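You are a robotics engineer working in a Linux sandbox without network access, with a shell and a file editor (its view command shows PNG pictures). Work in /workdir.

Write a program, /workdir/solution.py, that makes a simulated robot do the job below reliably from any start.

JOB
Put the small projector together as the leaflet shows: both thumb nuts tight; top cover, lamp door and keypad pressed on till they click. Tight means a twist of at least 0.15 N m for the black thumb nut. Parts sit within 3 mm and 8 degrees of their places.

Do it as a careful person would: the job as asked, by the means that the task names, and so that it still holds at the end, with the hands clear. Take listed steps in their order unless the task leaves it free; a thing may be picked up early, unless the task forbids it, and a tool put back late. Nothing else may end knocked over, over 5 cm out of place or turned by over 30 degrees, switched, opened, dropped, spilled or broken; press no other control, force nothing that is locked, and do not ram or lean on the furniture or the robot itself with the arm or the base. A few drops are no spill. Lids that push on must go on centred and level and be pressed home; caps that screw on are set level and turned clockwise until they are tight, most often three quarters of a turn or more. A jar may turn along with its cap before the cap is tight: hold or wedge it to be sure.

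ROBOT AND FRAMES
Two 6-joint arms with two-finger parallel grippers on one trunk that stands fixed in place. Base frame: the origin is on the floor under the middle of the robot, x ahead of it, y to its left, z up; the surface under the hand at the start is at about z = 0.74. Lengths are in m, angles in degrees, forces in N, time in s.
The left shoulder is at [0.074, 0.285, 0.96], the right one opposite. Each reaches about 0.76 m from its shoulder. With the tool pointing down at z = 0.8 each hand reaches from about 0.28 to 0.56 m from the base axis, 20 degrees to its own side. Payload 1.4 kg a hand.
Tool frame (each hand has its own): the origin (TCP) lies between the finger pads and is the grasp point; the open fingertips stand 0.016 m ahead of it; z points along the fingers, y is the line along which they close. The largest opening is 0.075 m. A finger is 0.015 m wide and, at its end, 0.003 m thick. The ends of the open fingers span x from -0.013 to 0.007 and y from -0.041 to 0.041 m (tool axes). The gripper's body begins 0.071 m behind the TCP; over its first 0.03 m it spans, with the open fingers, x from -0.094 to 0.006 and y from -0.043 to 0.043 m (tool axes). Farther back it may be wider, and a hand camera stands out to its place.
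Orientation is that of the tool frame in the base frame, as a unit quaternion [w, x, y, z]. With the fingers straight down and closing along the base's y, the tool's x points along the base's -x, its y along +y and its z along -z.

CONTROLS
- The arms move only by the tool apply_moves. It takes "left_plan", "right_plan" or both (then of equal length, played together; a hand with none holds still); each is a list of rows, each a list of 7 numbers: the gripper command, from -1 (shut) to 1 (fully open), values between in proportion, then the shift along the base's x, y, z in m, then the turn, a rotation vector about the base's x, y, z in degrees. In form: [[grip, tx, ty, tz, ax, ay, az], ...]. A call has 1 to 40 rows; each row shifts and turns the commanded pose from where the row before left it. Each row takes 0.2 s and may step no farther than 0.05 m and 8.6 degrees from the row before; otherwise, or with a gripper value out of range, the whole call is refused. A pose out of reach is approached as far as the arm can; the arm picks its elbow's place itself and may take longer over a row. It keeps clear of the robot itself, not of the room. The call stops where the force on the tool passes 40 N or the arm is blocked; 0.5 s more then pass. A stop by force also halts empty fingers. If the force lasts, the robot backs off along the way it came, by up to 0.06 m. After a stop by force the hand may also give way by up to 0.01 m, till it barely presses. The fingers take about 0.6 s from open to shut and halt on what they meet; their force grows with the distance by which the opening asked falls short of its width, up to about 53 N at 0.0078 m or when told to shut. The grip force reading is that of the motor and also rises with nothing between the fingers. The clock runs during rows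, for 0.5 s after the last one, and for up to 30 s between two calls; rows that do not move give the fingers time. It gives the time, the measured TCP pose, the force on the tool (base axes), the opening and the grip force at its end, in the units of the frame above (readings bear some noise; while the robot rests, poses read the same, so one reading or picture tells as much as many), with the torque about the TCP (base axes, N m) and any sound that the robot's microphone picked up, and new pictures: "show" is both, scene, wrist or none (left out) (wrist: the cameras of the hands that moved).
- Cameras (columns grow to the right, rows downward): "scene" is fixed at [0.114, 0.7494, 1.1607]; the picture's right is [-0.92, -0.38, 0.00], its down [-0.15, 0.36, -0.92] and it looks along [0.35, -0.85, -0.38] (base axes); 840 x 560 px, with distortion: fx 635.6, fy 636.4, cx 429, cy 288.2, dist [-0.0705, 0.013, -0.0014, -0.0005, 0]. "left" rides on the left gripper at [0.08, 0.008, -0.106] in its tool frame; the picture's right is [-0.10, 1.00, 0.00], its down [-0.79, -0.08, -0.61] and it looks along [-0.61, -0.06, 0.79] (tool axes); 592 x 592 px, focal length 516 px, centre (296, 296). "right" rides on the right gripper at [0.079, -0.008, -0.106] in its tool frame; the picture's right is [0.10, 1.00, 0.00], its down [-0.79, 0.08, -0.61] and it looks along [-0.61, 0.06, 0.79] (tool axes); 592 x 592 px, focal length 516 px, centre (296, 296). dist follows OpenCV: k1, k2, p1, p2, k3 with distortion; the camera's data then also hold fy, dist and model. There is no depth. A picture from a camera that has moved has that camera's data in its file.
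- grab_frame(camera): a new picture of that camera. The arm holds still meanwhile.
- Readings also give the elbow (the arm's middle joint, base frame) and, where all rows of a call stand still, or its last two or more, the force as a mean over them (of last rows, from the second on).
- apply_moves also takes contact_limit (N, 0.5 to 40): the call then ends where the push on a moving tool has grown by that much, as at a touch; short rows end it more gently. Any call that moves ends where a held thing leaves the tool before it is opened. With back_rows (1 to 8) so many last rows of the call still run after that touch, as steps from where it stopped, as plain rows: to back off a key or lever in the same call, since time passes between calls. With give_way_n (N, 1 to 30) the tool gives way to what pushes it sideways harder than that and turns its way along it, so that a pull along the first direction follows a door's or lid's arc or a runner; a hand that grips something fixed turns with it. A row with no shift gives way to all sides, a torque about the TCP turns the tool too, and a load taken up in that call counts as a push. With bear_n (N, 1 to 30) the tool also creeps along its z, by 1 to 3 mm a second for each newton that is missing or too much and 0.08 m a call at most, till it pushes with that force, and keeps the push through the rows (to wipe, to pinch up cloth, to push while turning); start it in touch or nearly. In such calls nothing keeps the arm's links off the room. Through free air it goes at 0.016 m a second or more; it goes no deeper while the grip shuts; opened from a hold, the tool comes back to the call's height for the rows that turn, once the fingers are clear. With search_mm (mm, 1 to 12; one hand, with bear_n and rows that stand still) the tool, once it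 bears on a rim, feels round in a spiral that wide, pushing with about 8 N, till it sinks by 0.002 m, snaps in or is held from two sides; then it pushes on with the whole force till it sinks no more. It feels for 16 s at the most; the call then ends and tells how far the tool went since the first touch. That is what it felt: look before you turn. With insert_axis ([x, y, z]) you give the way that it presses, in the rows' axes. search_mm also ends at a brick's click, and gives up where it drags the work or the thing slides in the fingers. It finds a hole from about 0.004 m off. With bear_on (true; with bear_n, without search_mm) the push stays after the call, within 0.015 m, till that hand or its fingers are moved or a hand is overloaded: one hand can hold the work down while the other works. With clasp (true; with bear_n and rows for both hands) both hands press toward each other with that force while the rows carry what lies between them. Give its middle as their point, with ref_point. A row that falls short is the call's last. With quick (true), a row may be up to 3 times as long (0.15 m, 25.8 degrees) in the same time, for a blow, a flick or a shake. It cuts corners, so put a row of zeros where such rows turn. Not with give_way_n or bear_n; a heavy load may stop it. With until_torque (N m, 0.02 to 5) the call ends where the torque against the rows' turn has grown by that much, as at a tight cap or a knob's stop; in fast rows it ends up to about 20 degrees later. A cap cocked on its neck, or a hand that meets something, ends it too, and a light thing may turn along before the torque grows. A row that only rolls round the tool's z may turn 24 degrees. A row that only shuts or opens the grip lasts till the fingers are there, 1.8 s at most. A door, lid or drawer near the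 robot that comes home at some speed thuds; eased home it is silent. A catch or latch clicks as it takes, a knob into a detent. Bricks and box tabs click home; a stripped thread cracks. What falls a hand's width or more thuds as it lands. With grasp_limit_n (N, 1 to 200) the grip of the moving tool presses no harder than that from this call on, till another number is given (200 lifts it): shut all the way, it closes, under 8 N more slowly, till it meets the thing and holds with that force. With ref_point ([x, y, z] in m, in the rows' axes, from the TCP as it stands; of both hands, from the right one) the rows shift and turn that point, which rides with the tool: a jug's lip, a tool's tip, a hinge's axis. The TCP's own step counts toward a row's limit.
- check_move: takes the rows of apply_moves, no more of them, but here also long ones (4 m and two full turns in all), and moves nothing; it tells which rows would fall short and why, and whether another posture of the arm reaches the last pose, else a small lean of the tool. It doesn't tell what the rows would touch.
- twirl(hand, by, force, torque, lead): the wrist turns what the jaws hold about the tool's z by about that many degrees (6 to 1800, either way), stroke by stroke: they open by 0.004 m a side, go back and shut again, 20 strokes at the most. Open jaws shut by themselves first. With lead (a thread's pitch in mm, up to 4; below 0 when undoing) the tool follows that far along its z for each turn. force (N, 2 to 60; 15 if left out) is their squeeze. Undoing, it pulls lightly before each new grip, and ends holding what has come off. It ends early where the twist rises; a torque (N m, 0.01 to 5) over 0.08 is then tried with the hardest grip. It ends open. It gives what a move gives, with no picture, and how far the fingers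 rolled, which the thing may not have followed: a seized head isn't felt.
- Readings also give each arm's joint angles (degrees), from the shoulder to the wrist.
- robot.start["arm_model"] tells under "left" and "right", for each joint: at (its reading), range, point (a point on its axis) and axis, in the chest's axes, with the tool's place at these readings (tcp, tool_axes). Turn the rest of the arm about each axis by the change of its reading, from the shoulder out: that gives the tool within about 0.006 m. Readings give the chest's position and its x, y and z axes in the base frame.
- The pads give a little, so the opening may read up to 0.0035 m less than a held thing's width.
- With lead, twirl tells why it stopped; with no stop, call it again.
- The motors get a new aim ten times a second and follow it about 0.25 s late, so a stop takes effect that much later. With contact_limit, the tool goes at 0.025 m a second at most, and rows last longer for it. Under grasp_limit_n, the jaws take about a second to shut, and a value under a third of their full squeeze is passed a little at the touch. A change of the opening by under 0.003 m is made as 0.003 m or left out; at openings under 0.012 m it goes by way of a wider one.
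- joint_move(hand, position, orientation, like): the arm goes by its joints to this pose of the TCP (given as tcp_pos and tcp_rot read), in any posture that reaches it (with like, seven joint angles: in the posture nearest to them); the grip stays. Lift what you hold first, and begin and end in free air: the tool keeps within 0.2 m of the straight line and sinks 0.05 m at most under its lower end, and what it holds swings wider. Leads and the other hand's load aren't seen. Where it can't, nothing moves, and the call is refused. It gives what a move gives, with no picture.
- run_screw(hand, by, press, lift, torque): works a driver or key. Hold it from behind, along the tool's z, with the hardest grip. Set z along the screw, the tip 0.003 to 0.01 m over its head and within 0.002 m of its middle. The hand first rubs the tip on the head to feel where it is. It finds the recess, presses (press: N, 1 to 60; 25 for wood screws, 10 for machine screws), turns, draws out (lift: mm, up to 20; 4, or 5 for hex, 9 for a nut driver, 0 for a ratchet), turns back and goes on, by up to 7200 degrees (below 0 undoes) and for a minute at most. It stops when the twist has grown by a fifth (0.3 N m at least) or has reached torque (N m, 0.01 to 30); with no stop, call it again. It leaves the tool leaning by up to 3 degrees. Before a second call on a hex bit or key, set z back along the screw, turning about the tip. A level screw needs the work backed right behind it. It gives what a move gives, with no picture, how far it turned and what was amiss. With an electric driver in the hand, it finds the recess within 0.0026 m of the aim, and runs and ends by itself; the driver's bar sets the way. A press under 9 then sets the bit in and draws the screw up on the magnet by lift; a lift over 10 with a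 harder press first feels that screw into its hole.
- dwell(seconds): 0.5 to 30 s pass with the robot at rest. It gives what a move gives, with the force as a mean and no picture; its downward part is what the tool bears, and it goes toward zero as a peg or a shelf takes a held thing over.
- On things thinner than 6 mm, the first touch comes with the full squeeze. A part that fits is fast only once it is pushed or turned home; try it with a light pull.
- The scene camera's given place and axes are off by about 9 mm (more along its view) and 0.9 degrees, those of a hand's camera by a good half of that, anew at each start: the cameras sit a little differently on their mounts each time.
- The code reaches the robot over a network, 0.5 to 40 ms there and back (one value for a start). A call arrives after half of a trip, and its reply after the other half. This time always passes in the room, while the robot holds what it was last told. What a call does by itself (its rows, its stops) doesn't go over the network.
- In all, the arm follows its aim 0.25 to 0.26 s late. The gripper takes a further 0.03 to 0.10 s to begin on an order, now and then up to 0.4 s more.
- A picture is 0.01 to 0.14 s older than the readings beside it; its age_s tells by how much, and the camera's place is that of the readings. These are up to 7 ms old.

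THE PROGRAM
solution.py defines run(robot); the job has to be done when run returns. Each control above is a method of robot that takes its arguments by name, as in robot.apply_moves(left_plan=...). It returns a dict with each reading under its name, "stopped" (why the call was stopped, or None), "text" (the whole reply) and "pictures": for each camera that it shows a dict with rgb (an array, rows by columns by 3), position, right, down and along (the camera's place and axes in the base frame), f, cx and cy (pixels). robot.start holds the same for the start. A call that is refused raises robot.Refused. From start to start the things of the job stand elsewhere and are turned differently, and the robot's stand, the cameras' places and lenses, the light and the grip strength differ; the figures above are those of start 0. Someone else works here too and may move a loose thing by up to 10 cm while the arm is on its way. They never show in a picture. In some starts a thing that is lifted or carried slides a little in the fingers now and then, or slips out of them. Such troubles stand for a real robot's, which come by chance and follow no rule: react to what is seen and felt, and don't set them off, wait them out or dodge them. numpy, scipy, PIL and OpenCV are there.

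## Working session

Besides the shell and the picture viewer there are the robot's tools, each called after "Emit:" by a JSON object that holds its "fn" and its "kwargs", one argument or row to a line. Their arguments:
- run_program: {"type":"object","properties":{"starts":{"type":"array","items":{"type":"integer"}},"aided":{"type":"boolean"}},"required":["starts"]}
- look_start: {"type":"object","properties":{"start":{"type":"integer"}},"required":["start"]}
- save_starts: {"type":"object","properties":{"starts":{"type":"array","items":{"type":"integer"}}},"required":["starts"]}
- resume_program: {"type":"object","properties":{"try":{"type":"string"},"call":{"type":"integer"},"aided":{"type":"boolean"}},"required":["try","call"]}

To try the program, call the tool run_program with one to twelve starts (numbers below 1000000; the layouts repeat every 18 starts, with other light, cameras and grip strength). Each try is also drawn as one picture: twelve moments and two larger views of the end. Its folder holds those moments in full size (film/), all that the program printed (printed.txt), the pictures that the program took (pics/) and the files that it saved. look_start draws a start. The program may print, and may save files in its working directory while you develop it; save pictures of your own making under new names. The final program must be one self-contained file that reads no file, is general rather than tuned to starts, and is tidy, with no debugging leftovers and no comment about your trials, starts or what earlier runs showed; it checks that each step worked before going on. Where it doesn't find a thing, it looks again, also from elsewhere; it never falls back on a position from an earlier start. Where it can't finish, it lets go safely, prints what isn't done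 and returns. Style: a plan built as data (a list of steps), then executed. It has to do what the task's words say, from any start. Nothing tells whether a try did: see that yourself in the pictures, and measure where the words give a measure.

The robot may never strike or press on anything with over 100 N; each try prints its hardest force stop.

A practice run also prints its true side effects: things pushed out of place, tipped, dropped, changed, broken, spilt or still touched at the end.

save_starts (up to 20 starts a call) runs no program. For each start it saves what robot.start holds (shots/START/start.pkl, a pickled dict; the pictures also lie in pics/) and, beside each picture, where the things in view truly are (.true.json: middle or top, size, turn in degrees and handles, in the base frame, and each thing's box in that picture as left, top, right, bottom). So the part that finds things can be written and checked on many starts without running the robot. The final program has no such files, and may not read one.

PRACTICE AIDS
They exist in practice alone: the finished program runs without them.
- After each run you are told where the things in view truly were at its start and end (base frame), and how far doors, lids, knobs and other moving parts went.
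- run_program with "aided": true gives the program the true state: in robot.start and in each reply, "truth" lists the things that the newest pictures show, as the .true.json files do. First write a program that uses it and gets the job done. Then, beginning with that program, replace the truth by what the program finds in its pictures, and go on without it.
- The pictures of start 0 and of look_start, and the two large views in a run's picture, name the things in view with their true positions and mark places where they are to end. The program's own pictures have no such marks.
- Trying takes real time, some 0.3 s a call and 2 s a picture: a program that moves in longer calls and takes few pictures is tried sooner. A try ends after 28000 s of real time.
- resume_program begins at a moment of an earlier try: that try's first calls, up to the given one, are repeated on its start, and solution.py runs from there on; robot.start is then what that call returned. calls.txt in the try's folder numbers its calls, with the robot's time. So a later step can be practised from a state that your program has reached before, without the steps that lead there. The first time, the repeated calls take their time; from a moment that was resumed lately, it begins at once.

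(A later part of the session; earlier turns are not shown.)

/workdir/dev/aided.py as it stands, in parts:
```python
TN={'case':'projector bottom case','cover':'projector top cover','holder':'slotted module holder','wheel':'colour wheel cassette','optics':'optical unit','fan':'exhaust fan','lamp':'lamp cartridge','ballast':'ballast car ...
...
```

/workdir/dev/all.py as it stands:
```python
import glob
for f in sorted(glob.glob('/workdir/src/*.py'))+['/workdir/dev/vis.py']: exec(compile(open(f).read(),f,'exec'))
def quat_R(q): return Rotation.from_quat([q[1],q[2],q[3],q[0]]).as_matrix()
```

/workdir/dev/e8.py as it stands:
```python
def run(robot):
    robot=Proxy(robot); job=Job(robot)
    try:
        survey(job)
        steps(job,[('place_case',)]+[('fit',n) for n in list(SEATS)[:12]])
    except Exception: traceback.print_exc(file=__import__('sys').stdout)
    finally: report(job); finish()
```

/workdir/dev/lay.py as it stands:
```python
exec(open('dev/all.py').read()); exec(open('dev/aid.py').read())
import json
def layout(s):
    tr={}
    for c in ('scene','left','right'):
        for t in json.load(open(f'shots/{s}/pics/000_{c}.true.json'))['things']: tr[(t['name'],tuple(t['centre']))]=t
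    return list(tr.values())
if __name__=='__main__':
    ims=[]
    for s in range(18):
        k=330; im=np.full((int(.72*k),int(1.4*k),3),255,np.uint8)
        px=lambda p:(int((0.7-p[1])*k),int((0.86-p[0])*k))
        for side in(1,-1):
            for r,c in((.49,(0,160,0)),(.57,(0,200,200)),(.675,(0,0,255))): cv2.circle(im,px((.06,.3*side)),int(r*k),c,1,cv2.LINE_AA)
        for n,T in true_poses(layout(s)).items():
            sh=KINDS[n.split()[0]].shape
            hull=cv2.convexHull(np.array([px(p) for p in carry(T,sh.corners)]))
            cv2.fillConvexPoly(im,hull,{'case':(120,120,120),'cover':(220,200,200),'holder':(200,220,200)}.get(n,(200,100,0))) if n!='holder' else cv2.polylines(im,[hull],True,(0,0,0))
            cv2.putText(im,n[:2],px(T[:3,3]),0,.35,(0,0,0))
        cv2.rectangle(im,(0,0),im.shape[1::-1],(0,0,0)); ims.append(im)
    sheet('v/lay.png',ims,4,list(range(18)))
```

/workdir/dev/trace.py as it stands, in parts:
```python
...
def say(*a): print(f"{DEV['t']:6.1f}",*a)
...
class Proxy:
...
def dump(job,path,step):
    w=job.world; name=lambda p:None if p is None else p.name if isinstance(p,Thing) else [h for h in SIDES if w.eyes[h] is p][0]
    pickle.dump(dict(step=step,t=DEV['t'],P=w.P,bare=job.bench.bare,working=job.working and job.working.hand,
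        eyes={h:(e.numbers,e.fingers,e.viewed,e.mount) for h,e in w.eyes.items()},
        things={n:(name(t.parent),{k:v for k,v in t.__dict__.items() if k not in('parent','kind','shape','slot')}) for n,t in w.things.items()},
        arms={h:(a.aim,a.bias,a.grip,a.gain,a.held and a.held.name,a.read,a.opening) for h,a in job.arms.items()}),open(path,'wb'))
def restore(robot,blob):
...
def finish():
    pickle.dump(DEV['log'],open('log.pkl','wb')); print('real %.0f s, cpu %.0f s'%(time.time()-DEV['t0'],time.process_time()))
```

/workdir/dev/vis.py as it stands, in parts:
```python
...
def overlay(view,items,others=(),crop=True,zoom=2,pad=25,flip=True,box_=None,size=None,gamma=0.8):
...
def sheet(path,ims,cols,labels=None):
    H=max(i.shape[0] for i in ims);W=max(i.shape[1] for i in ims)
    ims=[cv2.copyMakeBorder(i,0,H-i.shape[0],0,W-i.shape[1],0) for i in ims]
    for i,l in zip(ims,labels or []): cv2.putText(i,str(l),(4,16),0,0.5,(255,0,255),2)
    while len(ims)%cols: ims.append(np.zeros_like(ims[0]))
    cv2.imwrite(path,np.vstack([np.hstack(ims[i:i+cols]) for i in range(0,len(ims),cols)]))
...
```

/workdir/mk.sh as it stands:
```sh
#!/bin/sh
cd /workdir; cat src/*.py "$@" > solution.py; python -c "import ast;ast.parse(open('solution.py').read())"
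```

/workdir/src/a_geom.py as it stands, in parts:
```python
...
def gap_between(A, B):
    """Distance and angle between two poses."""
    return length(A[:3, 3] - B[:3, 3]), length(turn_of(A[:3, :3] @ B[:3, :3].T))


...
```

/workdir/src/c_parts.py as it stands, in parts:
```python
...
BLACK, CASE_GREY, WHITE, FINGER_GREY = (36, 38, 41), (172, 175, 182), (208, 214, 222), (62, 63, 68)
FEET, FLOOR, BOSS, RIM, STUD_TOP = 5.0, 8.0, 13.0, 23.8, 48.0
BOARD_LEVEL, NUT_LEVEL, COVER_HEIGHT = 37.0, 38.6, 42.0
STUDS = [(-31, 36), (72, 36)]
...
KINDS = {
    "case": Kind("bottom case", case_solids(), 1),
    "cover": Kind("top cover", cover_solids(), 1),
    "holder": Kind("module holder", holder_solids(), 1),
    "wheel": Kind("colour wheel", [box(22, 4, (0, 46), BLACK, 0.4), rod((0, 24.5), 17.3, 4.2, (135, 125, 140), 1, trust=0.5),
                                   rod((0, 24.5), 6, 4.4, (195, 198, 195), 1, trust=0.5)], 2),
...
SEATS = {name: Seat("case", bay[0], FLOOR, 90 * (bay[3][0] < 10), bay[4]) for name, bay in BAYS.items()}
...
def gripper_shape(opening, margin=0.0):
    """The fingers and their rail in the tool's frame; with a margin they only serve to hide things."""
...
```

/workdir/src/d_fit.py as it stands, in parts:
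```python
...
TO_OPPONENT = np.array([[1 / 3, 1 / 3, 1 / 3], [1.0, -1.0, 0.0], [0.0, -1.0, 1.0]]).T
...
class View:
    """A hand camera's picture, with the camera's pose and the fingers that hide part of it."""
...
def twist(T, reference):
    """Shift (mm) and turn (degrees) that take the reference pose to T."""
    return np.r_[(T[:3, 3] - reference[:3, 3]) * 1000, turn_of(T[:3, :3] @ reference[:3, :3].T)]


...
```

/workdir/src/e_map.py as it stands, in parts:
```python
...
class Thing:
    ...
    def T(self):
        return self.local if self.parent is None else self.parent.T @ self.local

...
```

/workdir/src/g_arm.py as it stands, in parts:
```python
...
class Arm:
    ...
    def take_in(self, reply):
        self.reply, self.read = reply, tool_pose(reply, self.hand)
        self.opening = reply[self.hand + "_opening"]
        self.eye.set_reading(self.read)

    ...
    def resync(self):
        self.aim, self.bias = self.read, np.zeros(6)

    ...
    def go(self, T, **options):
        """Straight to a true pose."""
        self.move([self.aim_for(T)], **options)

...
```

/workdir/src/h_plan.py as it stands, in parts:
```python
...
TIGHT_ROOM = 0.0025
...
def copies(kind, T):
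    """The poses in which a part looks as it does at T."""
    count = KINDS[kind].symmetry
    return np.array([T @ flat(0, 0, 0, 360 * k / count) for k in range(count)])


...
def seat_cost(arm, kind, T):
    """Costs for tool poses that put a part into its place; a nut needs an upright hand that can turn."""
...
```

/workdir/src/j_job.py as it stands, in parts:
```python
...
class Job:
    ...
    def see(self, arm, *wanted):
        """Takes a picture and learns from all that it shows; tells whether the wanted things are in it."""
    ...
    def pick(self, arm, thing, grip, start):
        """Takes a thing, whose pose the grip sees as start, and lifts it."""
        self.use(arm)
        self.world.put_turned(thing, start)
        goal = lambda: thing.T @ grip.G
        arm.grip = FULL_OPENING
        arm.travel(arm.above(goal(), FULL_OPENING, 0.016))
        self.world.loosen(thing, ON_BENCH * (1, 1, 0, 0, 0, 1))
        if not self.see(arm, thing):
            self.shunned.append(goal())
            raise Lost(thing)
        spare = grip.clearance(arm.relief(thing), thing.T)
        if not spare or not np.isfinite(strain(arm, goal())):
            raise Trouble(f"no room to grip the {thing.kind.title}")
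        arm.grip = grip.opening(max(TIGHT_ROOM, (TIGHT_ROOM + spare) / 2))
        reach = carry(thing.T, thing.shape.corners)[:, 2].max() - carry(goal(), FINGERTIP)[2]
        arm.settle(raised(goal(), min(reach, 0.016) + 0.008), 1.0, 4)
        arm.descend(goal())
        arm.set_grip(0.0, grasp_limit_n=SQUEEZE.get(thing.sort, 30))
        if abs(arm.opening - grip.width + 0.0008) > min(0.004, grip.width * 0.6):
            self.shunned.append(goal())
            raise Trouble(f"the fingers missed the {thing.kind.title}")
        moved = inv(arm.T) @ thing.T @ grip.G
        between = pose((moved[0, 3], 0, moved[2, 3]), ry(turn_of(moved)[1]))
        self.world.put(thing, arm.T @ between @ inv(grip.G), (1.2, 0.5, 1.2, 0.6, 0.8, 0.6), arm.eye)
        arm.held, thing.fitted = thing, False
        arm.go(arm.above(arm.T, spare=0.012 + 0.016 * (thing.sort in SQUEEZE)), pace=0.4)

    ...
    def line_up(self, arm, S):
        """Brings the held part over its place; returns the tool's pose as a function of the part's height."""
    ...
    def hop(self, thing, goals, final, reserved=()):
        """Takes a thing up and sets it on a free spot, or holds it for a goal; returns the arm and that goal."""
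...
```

```bash
cd /workdir
cp -r src /tmp/src_011; sed 's/ | [a-z]* *[12]* [01]\.[0-9]*\/[0-9]* d[0-9.,]*\( REJ\)*/\1/g' runs/011_start10/printed.txt | grep -v "settled\|truth" | cut -c1-150 | head -230
```

```text
   8.3     see#0 
  11.4     see#1 
  13.2     see#2 cover 0.69/59 d7.5,1.5
  15.5     see#3 cover 0.95/530 d8.9,1.0
  17.5     see#4 case 0.90/900 d3.5,0.2
  19.5     see#5 case 0.91/381 d4.9,0.2
  24.6     see#6 mains 0.82/664 d27.3,3.7
  26.8     see#7 mains 0.80/721 d6.4,0.9
  28.7     see#8 
  30.9     see#9 video 0.93/372 d6.5,0.4 | lamp 0.89/239 s12 d4.1,0.7
  32.8     see#10 case 0.94/900 d6.5,0.5 | lamp 0.99/554 s10 d2.3,0.3
  34.9     see#11 case 0.96/900 d3.4,0.3
  34.9 missing ['holder', 'keypad', 'door']
  34.9 STEP 0 place_case []
  34.9   PICK optics right at [ 462.8 -213.8] tilt -0 w 56
  40.2     see#12 case 0.85/820 d1.6,0.2
  46.9     descended [ 0.9  1.5  1.4 -0.1 -0.4 -0.3]
  48.4     closed 56.0 27.9
  49.2     see#13 optics 0.53/723 d1.7,0.6
  49.2   SET optics [ 508. -396.] -60
  53.3     see#14 optics 0.67/735 d0.2,0.2
  56.9     descended [ 1.1 -0.6 -1.4 -0.1 -0.1 -0. ]
  59.9     see#15 optics 0.70/796 d1.1,0.2
  59.9   PICK case right at [444.9 -50.1] tilt 18 w 3
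  63.6     see#16 case 0.93/792 d2.2,0.4
  67.4     descended [-1.6 -2.   0.5  0.2  0.2 -0.2]
  70.1     closed 2.8 57.1
  71.0     see#17 case 0.90/790 d1.0,0.4
  71.0   SET case [440. -80.] 120
  78.3     see#18 case 0.90/787 d0.3,0.2
  83.7     descended [-0.1 -0.5 -0.9  0.   0.   0.4]
  86.7     see#19 case 0.90/900 d1.2,0.3
  86.7 STEP 1 fit ['wheel']
  86.7   PICK wheel right at [ 329.8 -294.3] tilt -10 w 44
  96.1     see#20 filter 0.77/500 d1.5,0.1
  99.7     descended [-0.6 -0.2 -0.1  0.   0.4 -0. ]
 101.8     closed 43.4 27.6
 102.6     see#21 wheel 0.70/319 d0.6,0.2
 102.6   INSERT wheel
 109.5     see#22 wheel 0.74/314 d0.6,0.2
 111.2     see#23 wheel 0.73/319 d0.2,0.0 | case 0.93/900 s10 d1.8,0.1
 115.3     felt True [ 0.   0.3  1.4 -0.2 -0.3  0.1] [-0.3, -0.4, 1.1]
 118.1     see#24 case 0.92/900 d1.1,0.1
 118.1     seated [-0.8  0.3 -1.2  0.2  0.4 -0.3]
 118.1 STEP 2 fit ['optics']
 118.1   PICK optics right at [ 507.8 -395.3] tilt 0 w 24
 121.7     see#25 optics 0.71/738 d0.6,0.2
 126.7     descended [-0.2 -0.  -0.8 -0.1 -0.   0.3]
 129.7     closed 21.8 27.7
 130.4     see#26 optics 0.67/662 d1.2,0.9
 130.4   INSERT optics
 140.4     see#27 optics 0.88/656 d0.2,0.3
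 145.3     see#28 optics 0.63/558 d0.1,0.2
 174.8       ! apply_moves {'bear_n': 5, 'search_mm': 3, 'insert_axis': [0, 0, -1]} {'the right tool went since the first touch': [-0.001, 0.0001, -0.
 175.6     felt True [-0.2  1.2 -0.9  0.3 -0.5 -0.2] [-1.3, 0.1, 6.7]
 178.4     see#29 case 0.85/774 d1.2,0.0
 178.4     seated [ 0.4 -1.  -0.1 -0.9  0.1 -0.7]
 178.4 STEP 3 fit ['fan']
 178.4   PICK fan right at [ 304.2 -457.5] tilt -0 w 50
 189.6     see#30 mains 0.85/406 d1.9,0.1
 197.1     descended [-1.5  0.4 -0.6  0.2  0.1 -0.1]
 199.0     closed 49.3 25.9
 199.9     see#31 fan 0.94/209 d0.3,0.6
 199.9   INSERT fan
 211.6     see#32 fan 0.82/182 d0.1,0.0
 214.9     see#33 fan 0.83/207 d0.1,0.1
 228.3     felt True [ 0.4 -0.   0.8 -0.1  0.1  0. ] [2.7, 1.1, 2.1]
 231.2     see#34 case 0.86/611 d0.5,0.0
 231.2     seated [-0.4 -0.3  1.   0.3 -0.3  0.2]
 231.2 STEP 4 fit ['lamp']
 231.2   PICK lamp right at [ 568.4 -219.9] tilt 10 w 46
 235.1     see#35 case 0.61/207 d1.4,0.1
 241.8     descended [-3.6  2.4 -0.7 -0.3  0.8  0.4]
 243.8     closed 45.6 26.9
 244.6     see#36 lamp 0.89/422 d1.4,0.5
 244.6   INSERT lamp
 248.1     see#37 lamp 0.69/413 d0.1,0.1
 253.1     see#38 lamp 0.60/270 d0.2,0.5
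 283.4       ! apply_moves {'bear_n': 5, 'search_mm': 3, 'insert_axis': [0, 0, -1]} {'the right tool went since the first touch': [-0.0006, -0.0002, -
 284.1     felt True [ 0.3 -1.  -1.5  0.9 -0.2  0.4] [3.7, 3.2, 8.0]
 287.1     see#39 case 0.85/645 d0.4,0.1
 287.1     seated [ 0.3 -0.1 -0.6  0.  -0.2  0.1]
 287.1 STEP 5 fit ['blower']
 287.1   PICK blower right at [ 317.3 -108.8] tilt 0 w 46
 292.6     see#40 case 0.80/218 d1.4,0.1
 296.8     descended [ 0.9  0.  -0.9 -0.1 -0.1 -0.1]
 298.9     closed 45.4 25.2
 299.9     see#41 blower 0.88/438 d0.3,0.1
 299.9   INSERT blower
 304.2     see#42 blower 0.78/434 d0.0,0.1 REJ REJ REJ
 309.2     see#43 blower 0.66/438 d0.0,0.1
 322.3     felt True [-0.2  0.2  2.6 -0.1 -0.2 -0.1] [-0.6, 0.7, 3.3]
 325.5     see#44 case 0.82/673 d0.4,0.1 | optics 0.65/170 s9 d0.5,0.3 REJ REJ REJ
 325.5     seated [ 0.   0.4 -0.5 -0.2  0.2  0. ]
 325.5 STEP 6 fit ['ballast']
 325.5   PICK ballast right at [ 474.2 -325.2] tilt -0 w 12
 331.7     see#45 ballast 0.84/337 d1.6,0.4
 339.2     descended [-1.1  0.5 -0.4 -0.2  0.2 -0.2]
 342.5     closed 11.5 25.3
 343.2     see#46 ballast 0.90/362 d0.4,0.9 REJ | speaker 0.96/118 s9 d2.2,0.2
 343.2   INSERT ballast
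 348.8     see#47 ballast 0.60/351 d0.1,0.1 REJ REJ
 353.7     see#48 ballast 0.51/361 d0.2,0.1 REJ REJ REJ
 362.5     felt True [-0.6  0.5 -1.2 -0.  -0.   0. ] [0.6, -0.6, 2.5]
 365.3     see#49 case 0.86/584 d0.6,0.2 REJ REJ
 365.3     seated [ 0.1  0.7 -0.4  0.8  0.6  0. ]
 365.3 STEP 7 fit ['mains']
 365.3   PICK mains right at [ 414.4 -520.7] tilt 0 w 26
 376.5     see#50 mains 0.83/900 d1.2,0.1
 384.6     descended [-0.2  0.7  0.   0.1  0.1 -0.1]
 387.5     closed 25.5 27.8
 388.3     see#51 mains 0.80/857 d0.6,0.6
 388.3   INSERT mains
 398.3     see#52 mains 0.66/825 d0.1,0.1 REJ | lamp 0.44/91 s8 d0.7,0.1 REJ REJ REJ
 403.3     see#53 mains 0.54/847 d0.1,0.1 REJ | lamp 0.55/65 s13 d0.9,0.2
 432.4       ! apply_moves {'bear_n': 5, 'search_mm': 3, 'insert_axis': [0, 0, -1]} {'the right tool went since the first touch': [0.0001, 0.0002, -0.
 433.2     felt True [ 0.   0.9  0.1 -0.5  0.7 -0. ] [-4.9, -3.9, 8.0]
 436.2     see#54 case 0.72/800 d0.8,0.2 REJ
 436.2     seated [-0.  -0.3  1.   0.2  0.3  0.1]
 436.2 STEP 8 fit ['filter']
 436.2   PICK filter right at [ 329.4 -209.7] tilt 0 w 50
 438.9     see#55 case 0.54/157 d0.5,0.0 | mains 0.64/94 s13 d1.1,1.4
 446.5     descended [-0.5  0.1 -0.1  0.1 -0.2  0.1]
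 448.2     closed 49.3 28.4
 449.0     see#56 filter 0.76/413 d1.2,1.3 REJ
 449.0   INSERT filter
 455.8     see#57 filter 0.72/395 d0.2,0.2
 460.8     see#58 filter 0.65/365 d0.1,0.0 REJ
 474.5     felt True [ 0.3 -0.5  0.5  0.2 -0.  -0.1] [-0.3, 0.3, 2.7]
 477.4     see#59 case 0.74/390 d0.6,0.1 REJ
 477.4     seated [-0.8 -0.2  0.4 -0.5  1.3 -0.1]
 477.4 STEP 9 fit ['speaker']
 477.4   PICK speaker right at [ 563.9 -328.9] tilt 10 w 36
 483.4     see#60 speaker 0.95/321 d1.7,0.2
 491.5     descended [ 1.4  0.8  1.9  0.1 -0.2 -0.1]
 493.8     closed 35.3 25.9
 494.6     see#61 speaker 0.91/237 d1.5,1.3
 494.6   SET speaker [ 508. -324.] -105
 497.5     see#62 speaker 0.91/237 d0.2,0.4
 501.8     descended [ 0.8 -1.3 -0.1  0.  -0.1 -0. ]
 504.6     see#63 speaker 0.96/321 d1.1,0.2
 504.6   PICK speaker right at [ 507.3 -323.4] tilt 0 w 36
 506.7     see#64 speaker 0.98/321 d1.3,0.2
 514.9     descended [-1.4  1.6 -0.1  0.1  0.1  0.1]
 517.3     closed 35.3 27.5
 518.0     see#65 speaker 0.94/248 d1.7,0.8
 518.0   INSERT speaker
 522.3     see#66 speaker 0.81/239 d0.3,0.4
 525.8     see#67 speaker 0.49/248 d0.3,0.2 REJ | speaker~ 0.58/248 d0.7,2.9 REJ
 533.1     felt True [ 0.8 -0.3 -0.6 -0.   0.1  0.3] [-0.2, 0.2, 2.7]
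 536.5     see#68 case 0.70/450 d0.3,0.0 REJ REJ
 536.5     seated [-0.3  0.3 -0.   0.2  0.   0.1]
 536.5 STEP 10 fit ['spacer 1']
 536.5   PICK spacer 1 right at [386.9  88.1] tilt -0 w 12
 539.1     see#69 case 0.55/161 d0.3,0.0
 543.4     descended [ 0.2  0.2 -1.   0.1  0.3 -0.3]
 547.1     closed 10.6 30.4
 548.0     see#70 spacer 1 0.94/61 d1.1,0.4
 548.0   INSERT spacer 1
 552.8     see#71 spacer 1 0.63/62 d0.1,0.1 REJ
 558.0     see#72 spacer 1 0.66/54 d0.1,0.0 REJ
 572.5     felt True [ 0.5  0.2 23.6 -0.1  0.2 -0.2] [2.6, 2.5, 13.5]
 575.5     see#73 case 0.56/469 d0.5,0.0 REJ | filter 0.49/45 s14 d0.7,0.4 REJ
 575.5     seated [-0.1 -0.1  1.9  0.1 -0.2 -0. ]
 575.5 STEP 11 fit ['spacer 2']
 575.5   PICK spacer 2 left at [368.8 168. ] tilt -0 w 12
 583.7     see#74 cover 1.00/25 d0.1,0.0
 587.9     descended [ 0.5 -0.2 -0.6 -0.3 -0.2 -0.1]
 591.5     closed 10.6 30.3
 592.2     see#75 spacer 2 0.68/63 d1.8,0.1
 592.2   INSERT spacer 2
 594.9     see#76 spacer 2 0.52/59 d0.2,0.1 REJ | spacer 1 0.86/43 s9 d0.9,0.3
 596.9     see#77 spacer 2 0.55/58 d0.3,0.1 REJ REJ
 627.0       ! apply_moves {'bear_n': 5, 'search_mm': 3, 'insert_axis': [0, 0, -1]} {'the left tool went since the first touch': [-0.0001, 0.0002, 0.0
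 627.0     felt False [ 0.8 -0.5 34.1 -1.1 -0.7  0.4] [0.7, -2.5, 7.5]
 627.0   TROUBLE the spacer does not go in
 627.9     see#78 spacer 2 0.69/57 d0.4,0.1 REJ
 627.9   INSERT spacer 2
 629.6     see#79 spacer 2 0.70/58 d0.2,0.0 REJ
 633.1     see#80 spacer 2 0.59/55 d0.1,0.0 REJ
 647.9     felt True [-1.2  0.1 24.5  0.1  0.2  0. ] [5.1, -5.1, 12.9]
 651.8     see#81 case 0.62/433 d0.8,0.0 REJ
 651.8     seated [-0.1  0.2  1.8 -0.7  0.7  0. ]
 651.8 STEP 12 fit ['video']
 651.8   PICK video right at [579.3  -5.4] tilt 32 w 24
 662.0     see#82 cover 0.72/62 d3.2,0.1 REJ
 666.3     descended [-0.8 -0.2 -0.7  0.2  0.1  0.1]
 669.0     closed 23.2 27.9
 669.7     see#83 video 0.72/701 d2.8,0.4 | cover 0.64/62 s13 d2.3,0.2
 669.7   SET video [ 484. -420.] -75
 674.2     see#84 video 0.75/891 d0.1,0.1
 678.6     descended [ 0.2  1.8 -0.5 -0.1  0.2  0. ]
 681.2     see#85 video 0.85/900 d1.0,0.1
 681.2   PICK video right at [ 484.6 -421.7] tilt -0 w 23
 685.8     see#86 video 0.89/847 d2.8,0.2
 690.7     descended [-1.   0.9 -0.3 -0.   0.1 -0.3]
 692.9     closed 43.1 27.7
 692.9   TROUBLE the fingers missed the video board
 695.9   PICK video right at [ 485.9 -420.8] tilt -10 w 23
 697.9     see#87 video 0.93/845 d1.6,0.5
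 704.3     descended [-1.   1.   1.7  0.3  0.3 -0.1]
 707.3     closed 23.2 27.5
 708.0     see#88 video 0.90/566 d0.8,0.5
 708.0   INSERT video
 718.1     see#89 video 0.57/565 d0.2,0.1 REJ
 721.6     see#90 video 0.54/562 d0.0,0.0 | case 0.62/309 s9 d1.9,0.2 REJ REJ REJ REJ
 733.4     felt True [ 0.6  0.1  1.2 -0.1  0.   0.1] [0.0, 0.6, 3.1]
 736.4     see#91 case 0.66/512 d0.8,0.1 REJ REJ
 736.4     seated [-0.2 -0.   0.7  0.2 -0.5 -0. ]
   TRUE case [0. 0. 0.] 0 0 [0.21, 0.15, 0.048]
   TRUE optics [ 34.4 -27.9   8. ] 0 0 [0.056, 0.083, 0.043]
   TRUE wheel [ -7.9 -27.7   8. ] 90 0 [0.044, 0.008, 0.046]
   TRUE lamp [-45.9 -33.5   8. ] 0 0 [0.046, 0.046, 0.048]
   TRUE fan [-88.7 -29.6   8. ] 90 0 [0.05, 0.015, 0.05]
   TRUE blower [-66.4  29.1   8. ] -90 0 [0.046, 0.046, 0.016]
   TRUE ballast [-59.4  63.2   8. ] 0 0 [0.056, 0.012, 0.036]
   TRUE mains [20.5 35.5  8. ] -180 0 [0.08, 0.05, 0.024]
   TRUE speaker [90.  35.8  8. ] 90 0 [0.036, 0.012, 0.03]
   TRUE filter [ 88.3 -29.    8. ] 89 0 [0.05, 0.01, 0.042]
   TRUE video [20.5 35.5 38. ] -180 0 [0.12, 0.044, 0.016]
   TRUE spacer [-31.   36.4  14. ] 63 0 [0.012, 0.012, 0.024]
   TRUE spacer [73.  36.4 14. ] 121 0 [0.012, 0.012, 0.024]
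real 616 s, cpu 31 s
```

View /workdir/runs/011_start10/film.png

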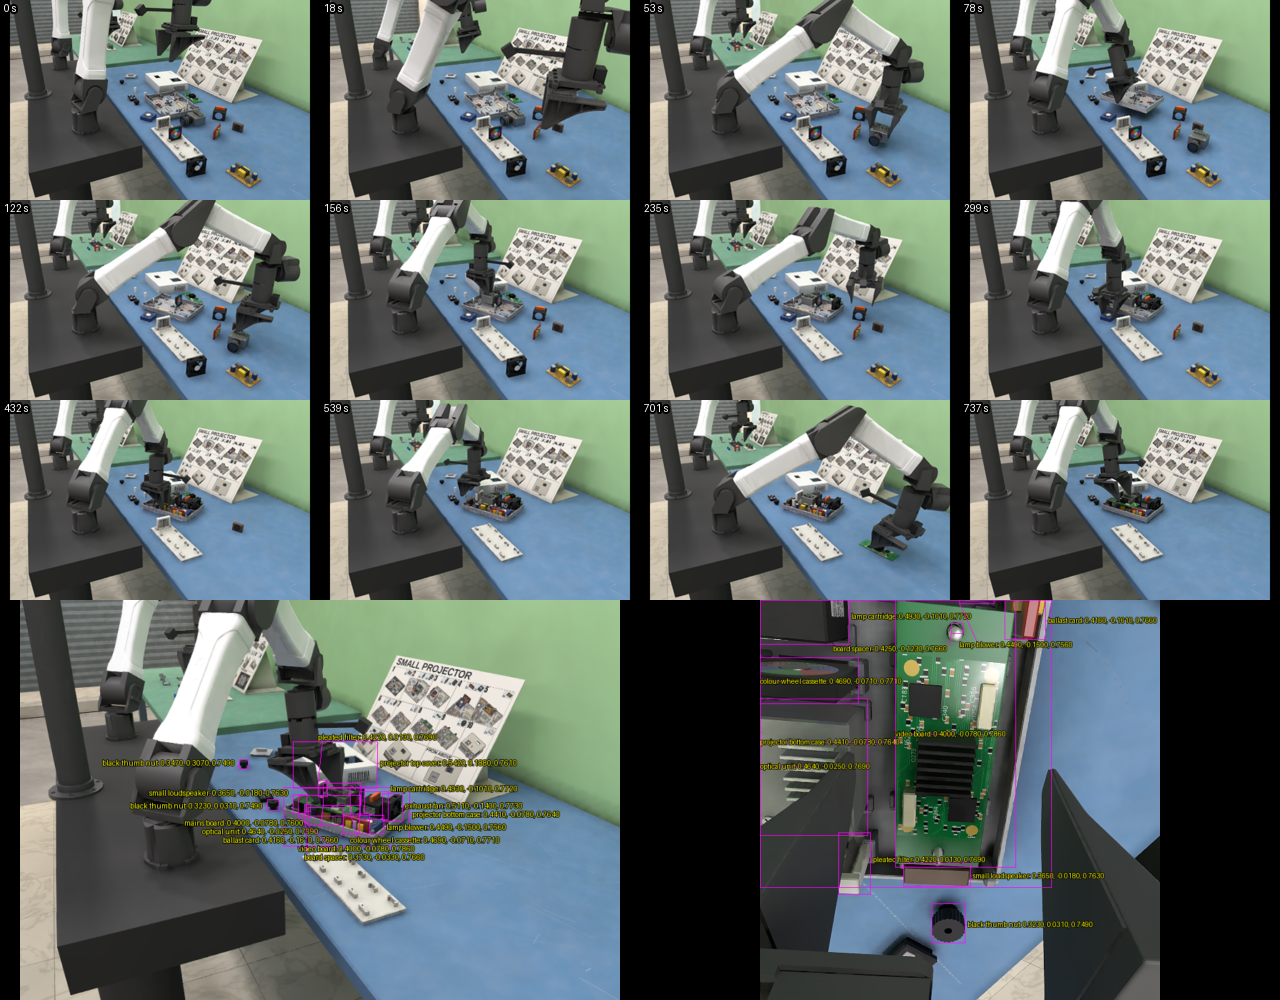

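```bash
cd /workdir && cat > dev/show.py <<'E'
# show.py run i j k ... : overlays of the believed poses on logged pictures
exec(open('/workdir/dev/all.py').read())
import glob
def load(run): return pickle.load(open(glob.glob(f'/workdir/runs/{int(run):03d}_*/log.pkl')[0],'rb'))
def view_of(l):
    v=View(dict(rgb=cv2.imdecode(l['jpg'],1),f=l['f'],cx=l['centre'][0]+.5,cy=l['centre'][1]+.5),l['cam'],[(gripper_shape(l['opening'],.8),l['tool'])])
    v.raw=cv2.imdecode(l['jpg'],1).astype(np.float32); v.rgb=(v.raw*v.gain).astype(np.float32); v.opponent=(v.rgb@TO_OPPONENT).astype(np.float32); return v
def items_of(l): return {n:(KINDS[n.split()[0]].shape,T) for n,T in l['things'].items()}
if __name__=='__main__':
    a=[x for x in sys.argv[2:] if x[0]!='-']; o=dict(x[1:].split('=') for x in sys.argv[2:] if x[0]=='-')
    L=load(sys.argv[1]); ims=[]; box_=eval(o.get('box','(0,0,592,440)'))
    for i in a:
        l=L[int(i.rstrip('r'))]; ims.append(overlay(view_of(l),[] if i[-1]=='r' else list(items_of(l).values()),box_=box_,zoom=float(o.get('z',1.3))))
    sheet('/workdir/v/s.jpg',ims,int(o.get('c',2)),a)
E
python dev/show.py 11 72 77 90 91 -z=1.55
```

```text
(no output)
```

View /workdir/v/s.jpg

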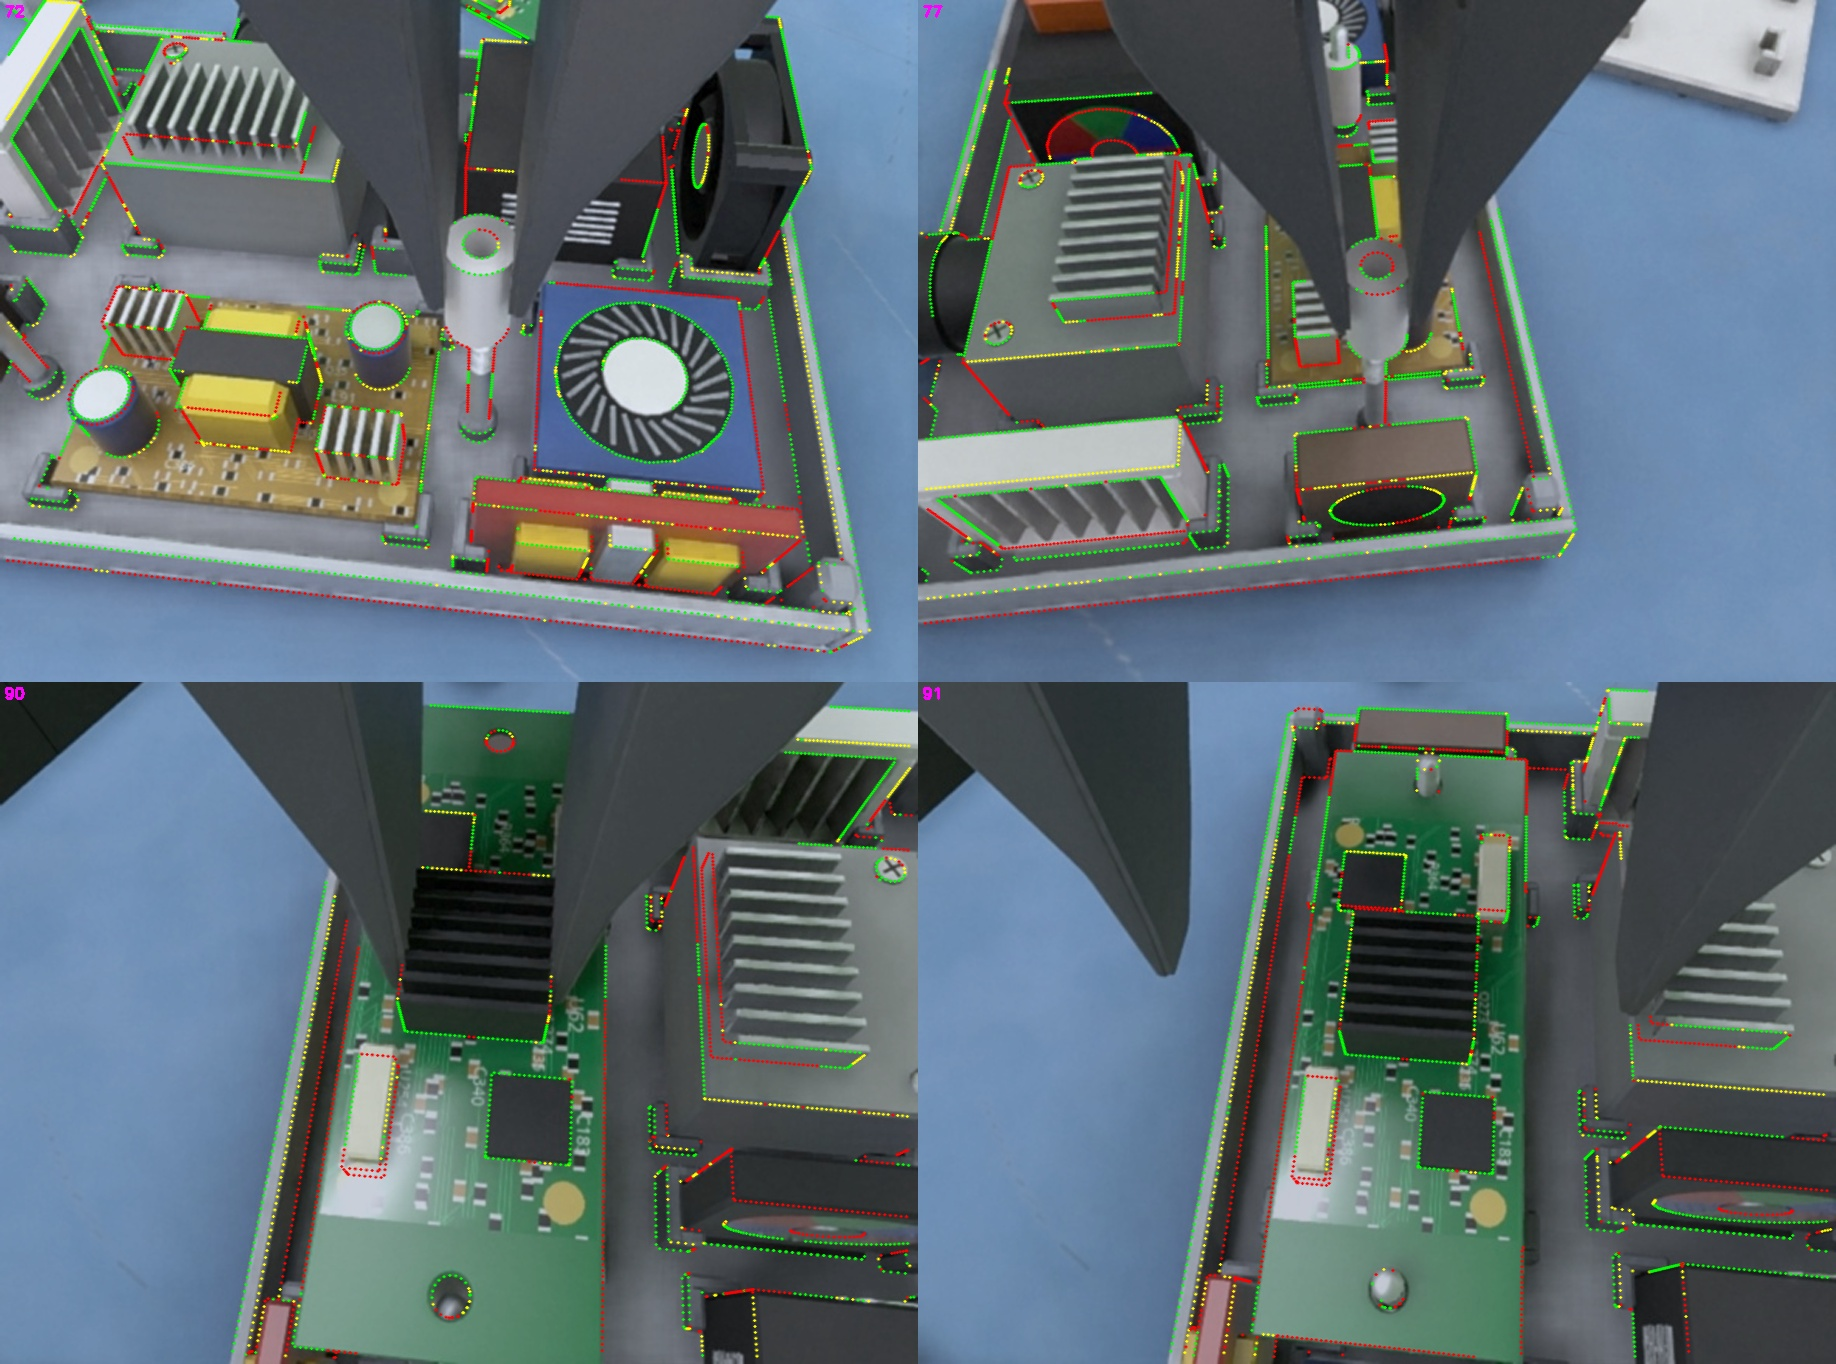

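```bash
cd /workdir && python - <<'E'
s=open('src/j_job.py').read()
s=s.replace("(TIGHT_ROOM + spare) / 2))","(TIGHT_ROOM + spare / 1000) / 2))")
open('src/j_job.py','w').write(s)
s=open('src/c_parts.py').read()
s=s.replace("5.0, 8.0, 13.0, 23.8, 48.0","5.0, 8.0, 14.0, 23.8, 48.0").replace("= 37.0, 38.6, 42.0","= 38.0, 39.6, 42.0")
open('src/c_parts.py','w').write(s)
E
cat > mkr.sh <<'E'
#!/bin/sh
# mkr.sh run state files... : build with an embedded state; prints the call to resume from
cd /workdir; R=$(ls -d runs/$(printf %03d $1)_*); S=$R/state$2.pkl; shift; shift
python - $S $R <<'P'
import sys,base64,zlib,pickle
b=open(sys.argv[1],'rb').read(); t=pickle.loads(b)['t']
open('/tmp/blob.py','w').write(f"\nimport base64,zlib\nBLOB=zlib.decompress(base64.b64decode({base64.b64encode(zlib.compress(b))!r}))\n")
L=[l.split() for l in open(sys.argv[2]+'/calls.txt')]; print(sys.argv[2],'t',t,[l for l in L if abs(float(l[1])-t)<0.7])
P
./mk.sh /tmp/blob.py "$@"
E
chmod +x mkr.sh
cat > dev/e9.py <<'E'
def nuts_truth(job):
    tr=job.robot.grab_frame(camera='scene')['truth']; say('   T',[(t['name'][-4:],t['centre'],t['yaw'],t['tilt'],t['foot_top_z'][0]) for t in tr if t['name'] in(TN['case'],TN['nut'])])
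def run(robot):
    robot=Proxy(robot); job,_=restore(robot,BLOB); w=job.world
    try:
        for n in('spacer 1','spacer 2','video'): w[n].local[2,3]+=.001
        t=w['nut 1']; seat=SEATS['nut 1']; case=w['case']; goal=None
        while goal is None: arm,goal=job.hop(t,lambda:copies('nut',case.T@seat.S),lambda a,P:seat_cost(a,'nut',P))
        S=min(copies('nut',seat.S),key=lambda S:gap_between(case.T@S,goal)[1]); goal=job.line_up(arm,S); h=arm.hand
        for d in(0.002,-0.002,-0.006):
            arm.go(goal(seat.entry+d),pace=.06); say('cmd',d,twist(arm.T,goal(0)),arm.reply[h+'_contact_force'],arm.reply[h+'_wrist_torque'])
        job.see(arm); nuts_truth(job); dump(job,'state20.pkl',20)
        for k in range(4):
            q0=arm.reply[h+'_joint angles']; o=robot.twirl(hand=h,by=360,force=15,torque=0.2,lead=1.0); arm.take_in(o); arm.resync()
            if k==0: print(o['text'])
            say('twirl',twist(arm.T,goal(0)),o[h+'_opening'],o[h+'_wrist_torque'],q0[-1],o[h+'_joint angles'][-1]); nuts_truth(job); robot.grab_frame(camera=h)
    except Exception: traceback.print_exc(file=__import__('sys').stdout)
    finally: finish()
E
./mkr.sh 11 13 dev/trace.py dev/aided.py dev/e9.py; tail -3 runs/011_start10/calls.txt
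```

```text
runs/011_start10 t 736.4 [['459', '736.4', 's', 'apply_moves'], ['460', '736.4', 's', 'grab_frame'], ['461', '736.9', 's', 'grab_frame']]
459 736.4 s apply_moves
460 736.4 s grab_frame
461 736.9 s grab_frame
```

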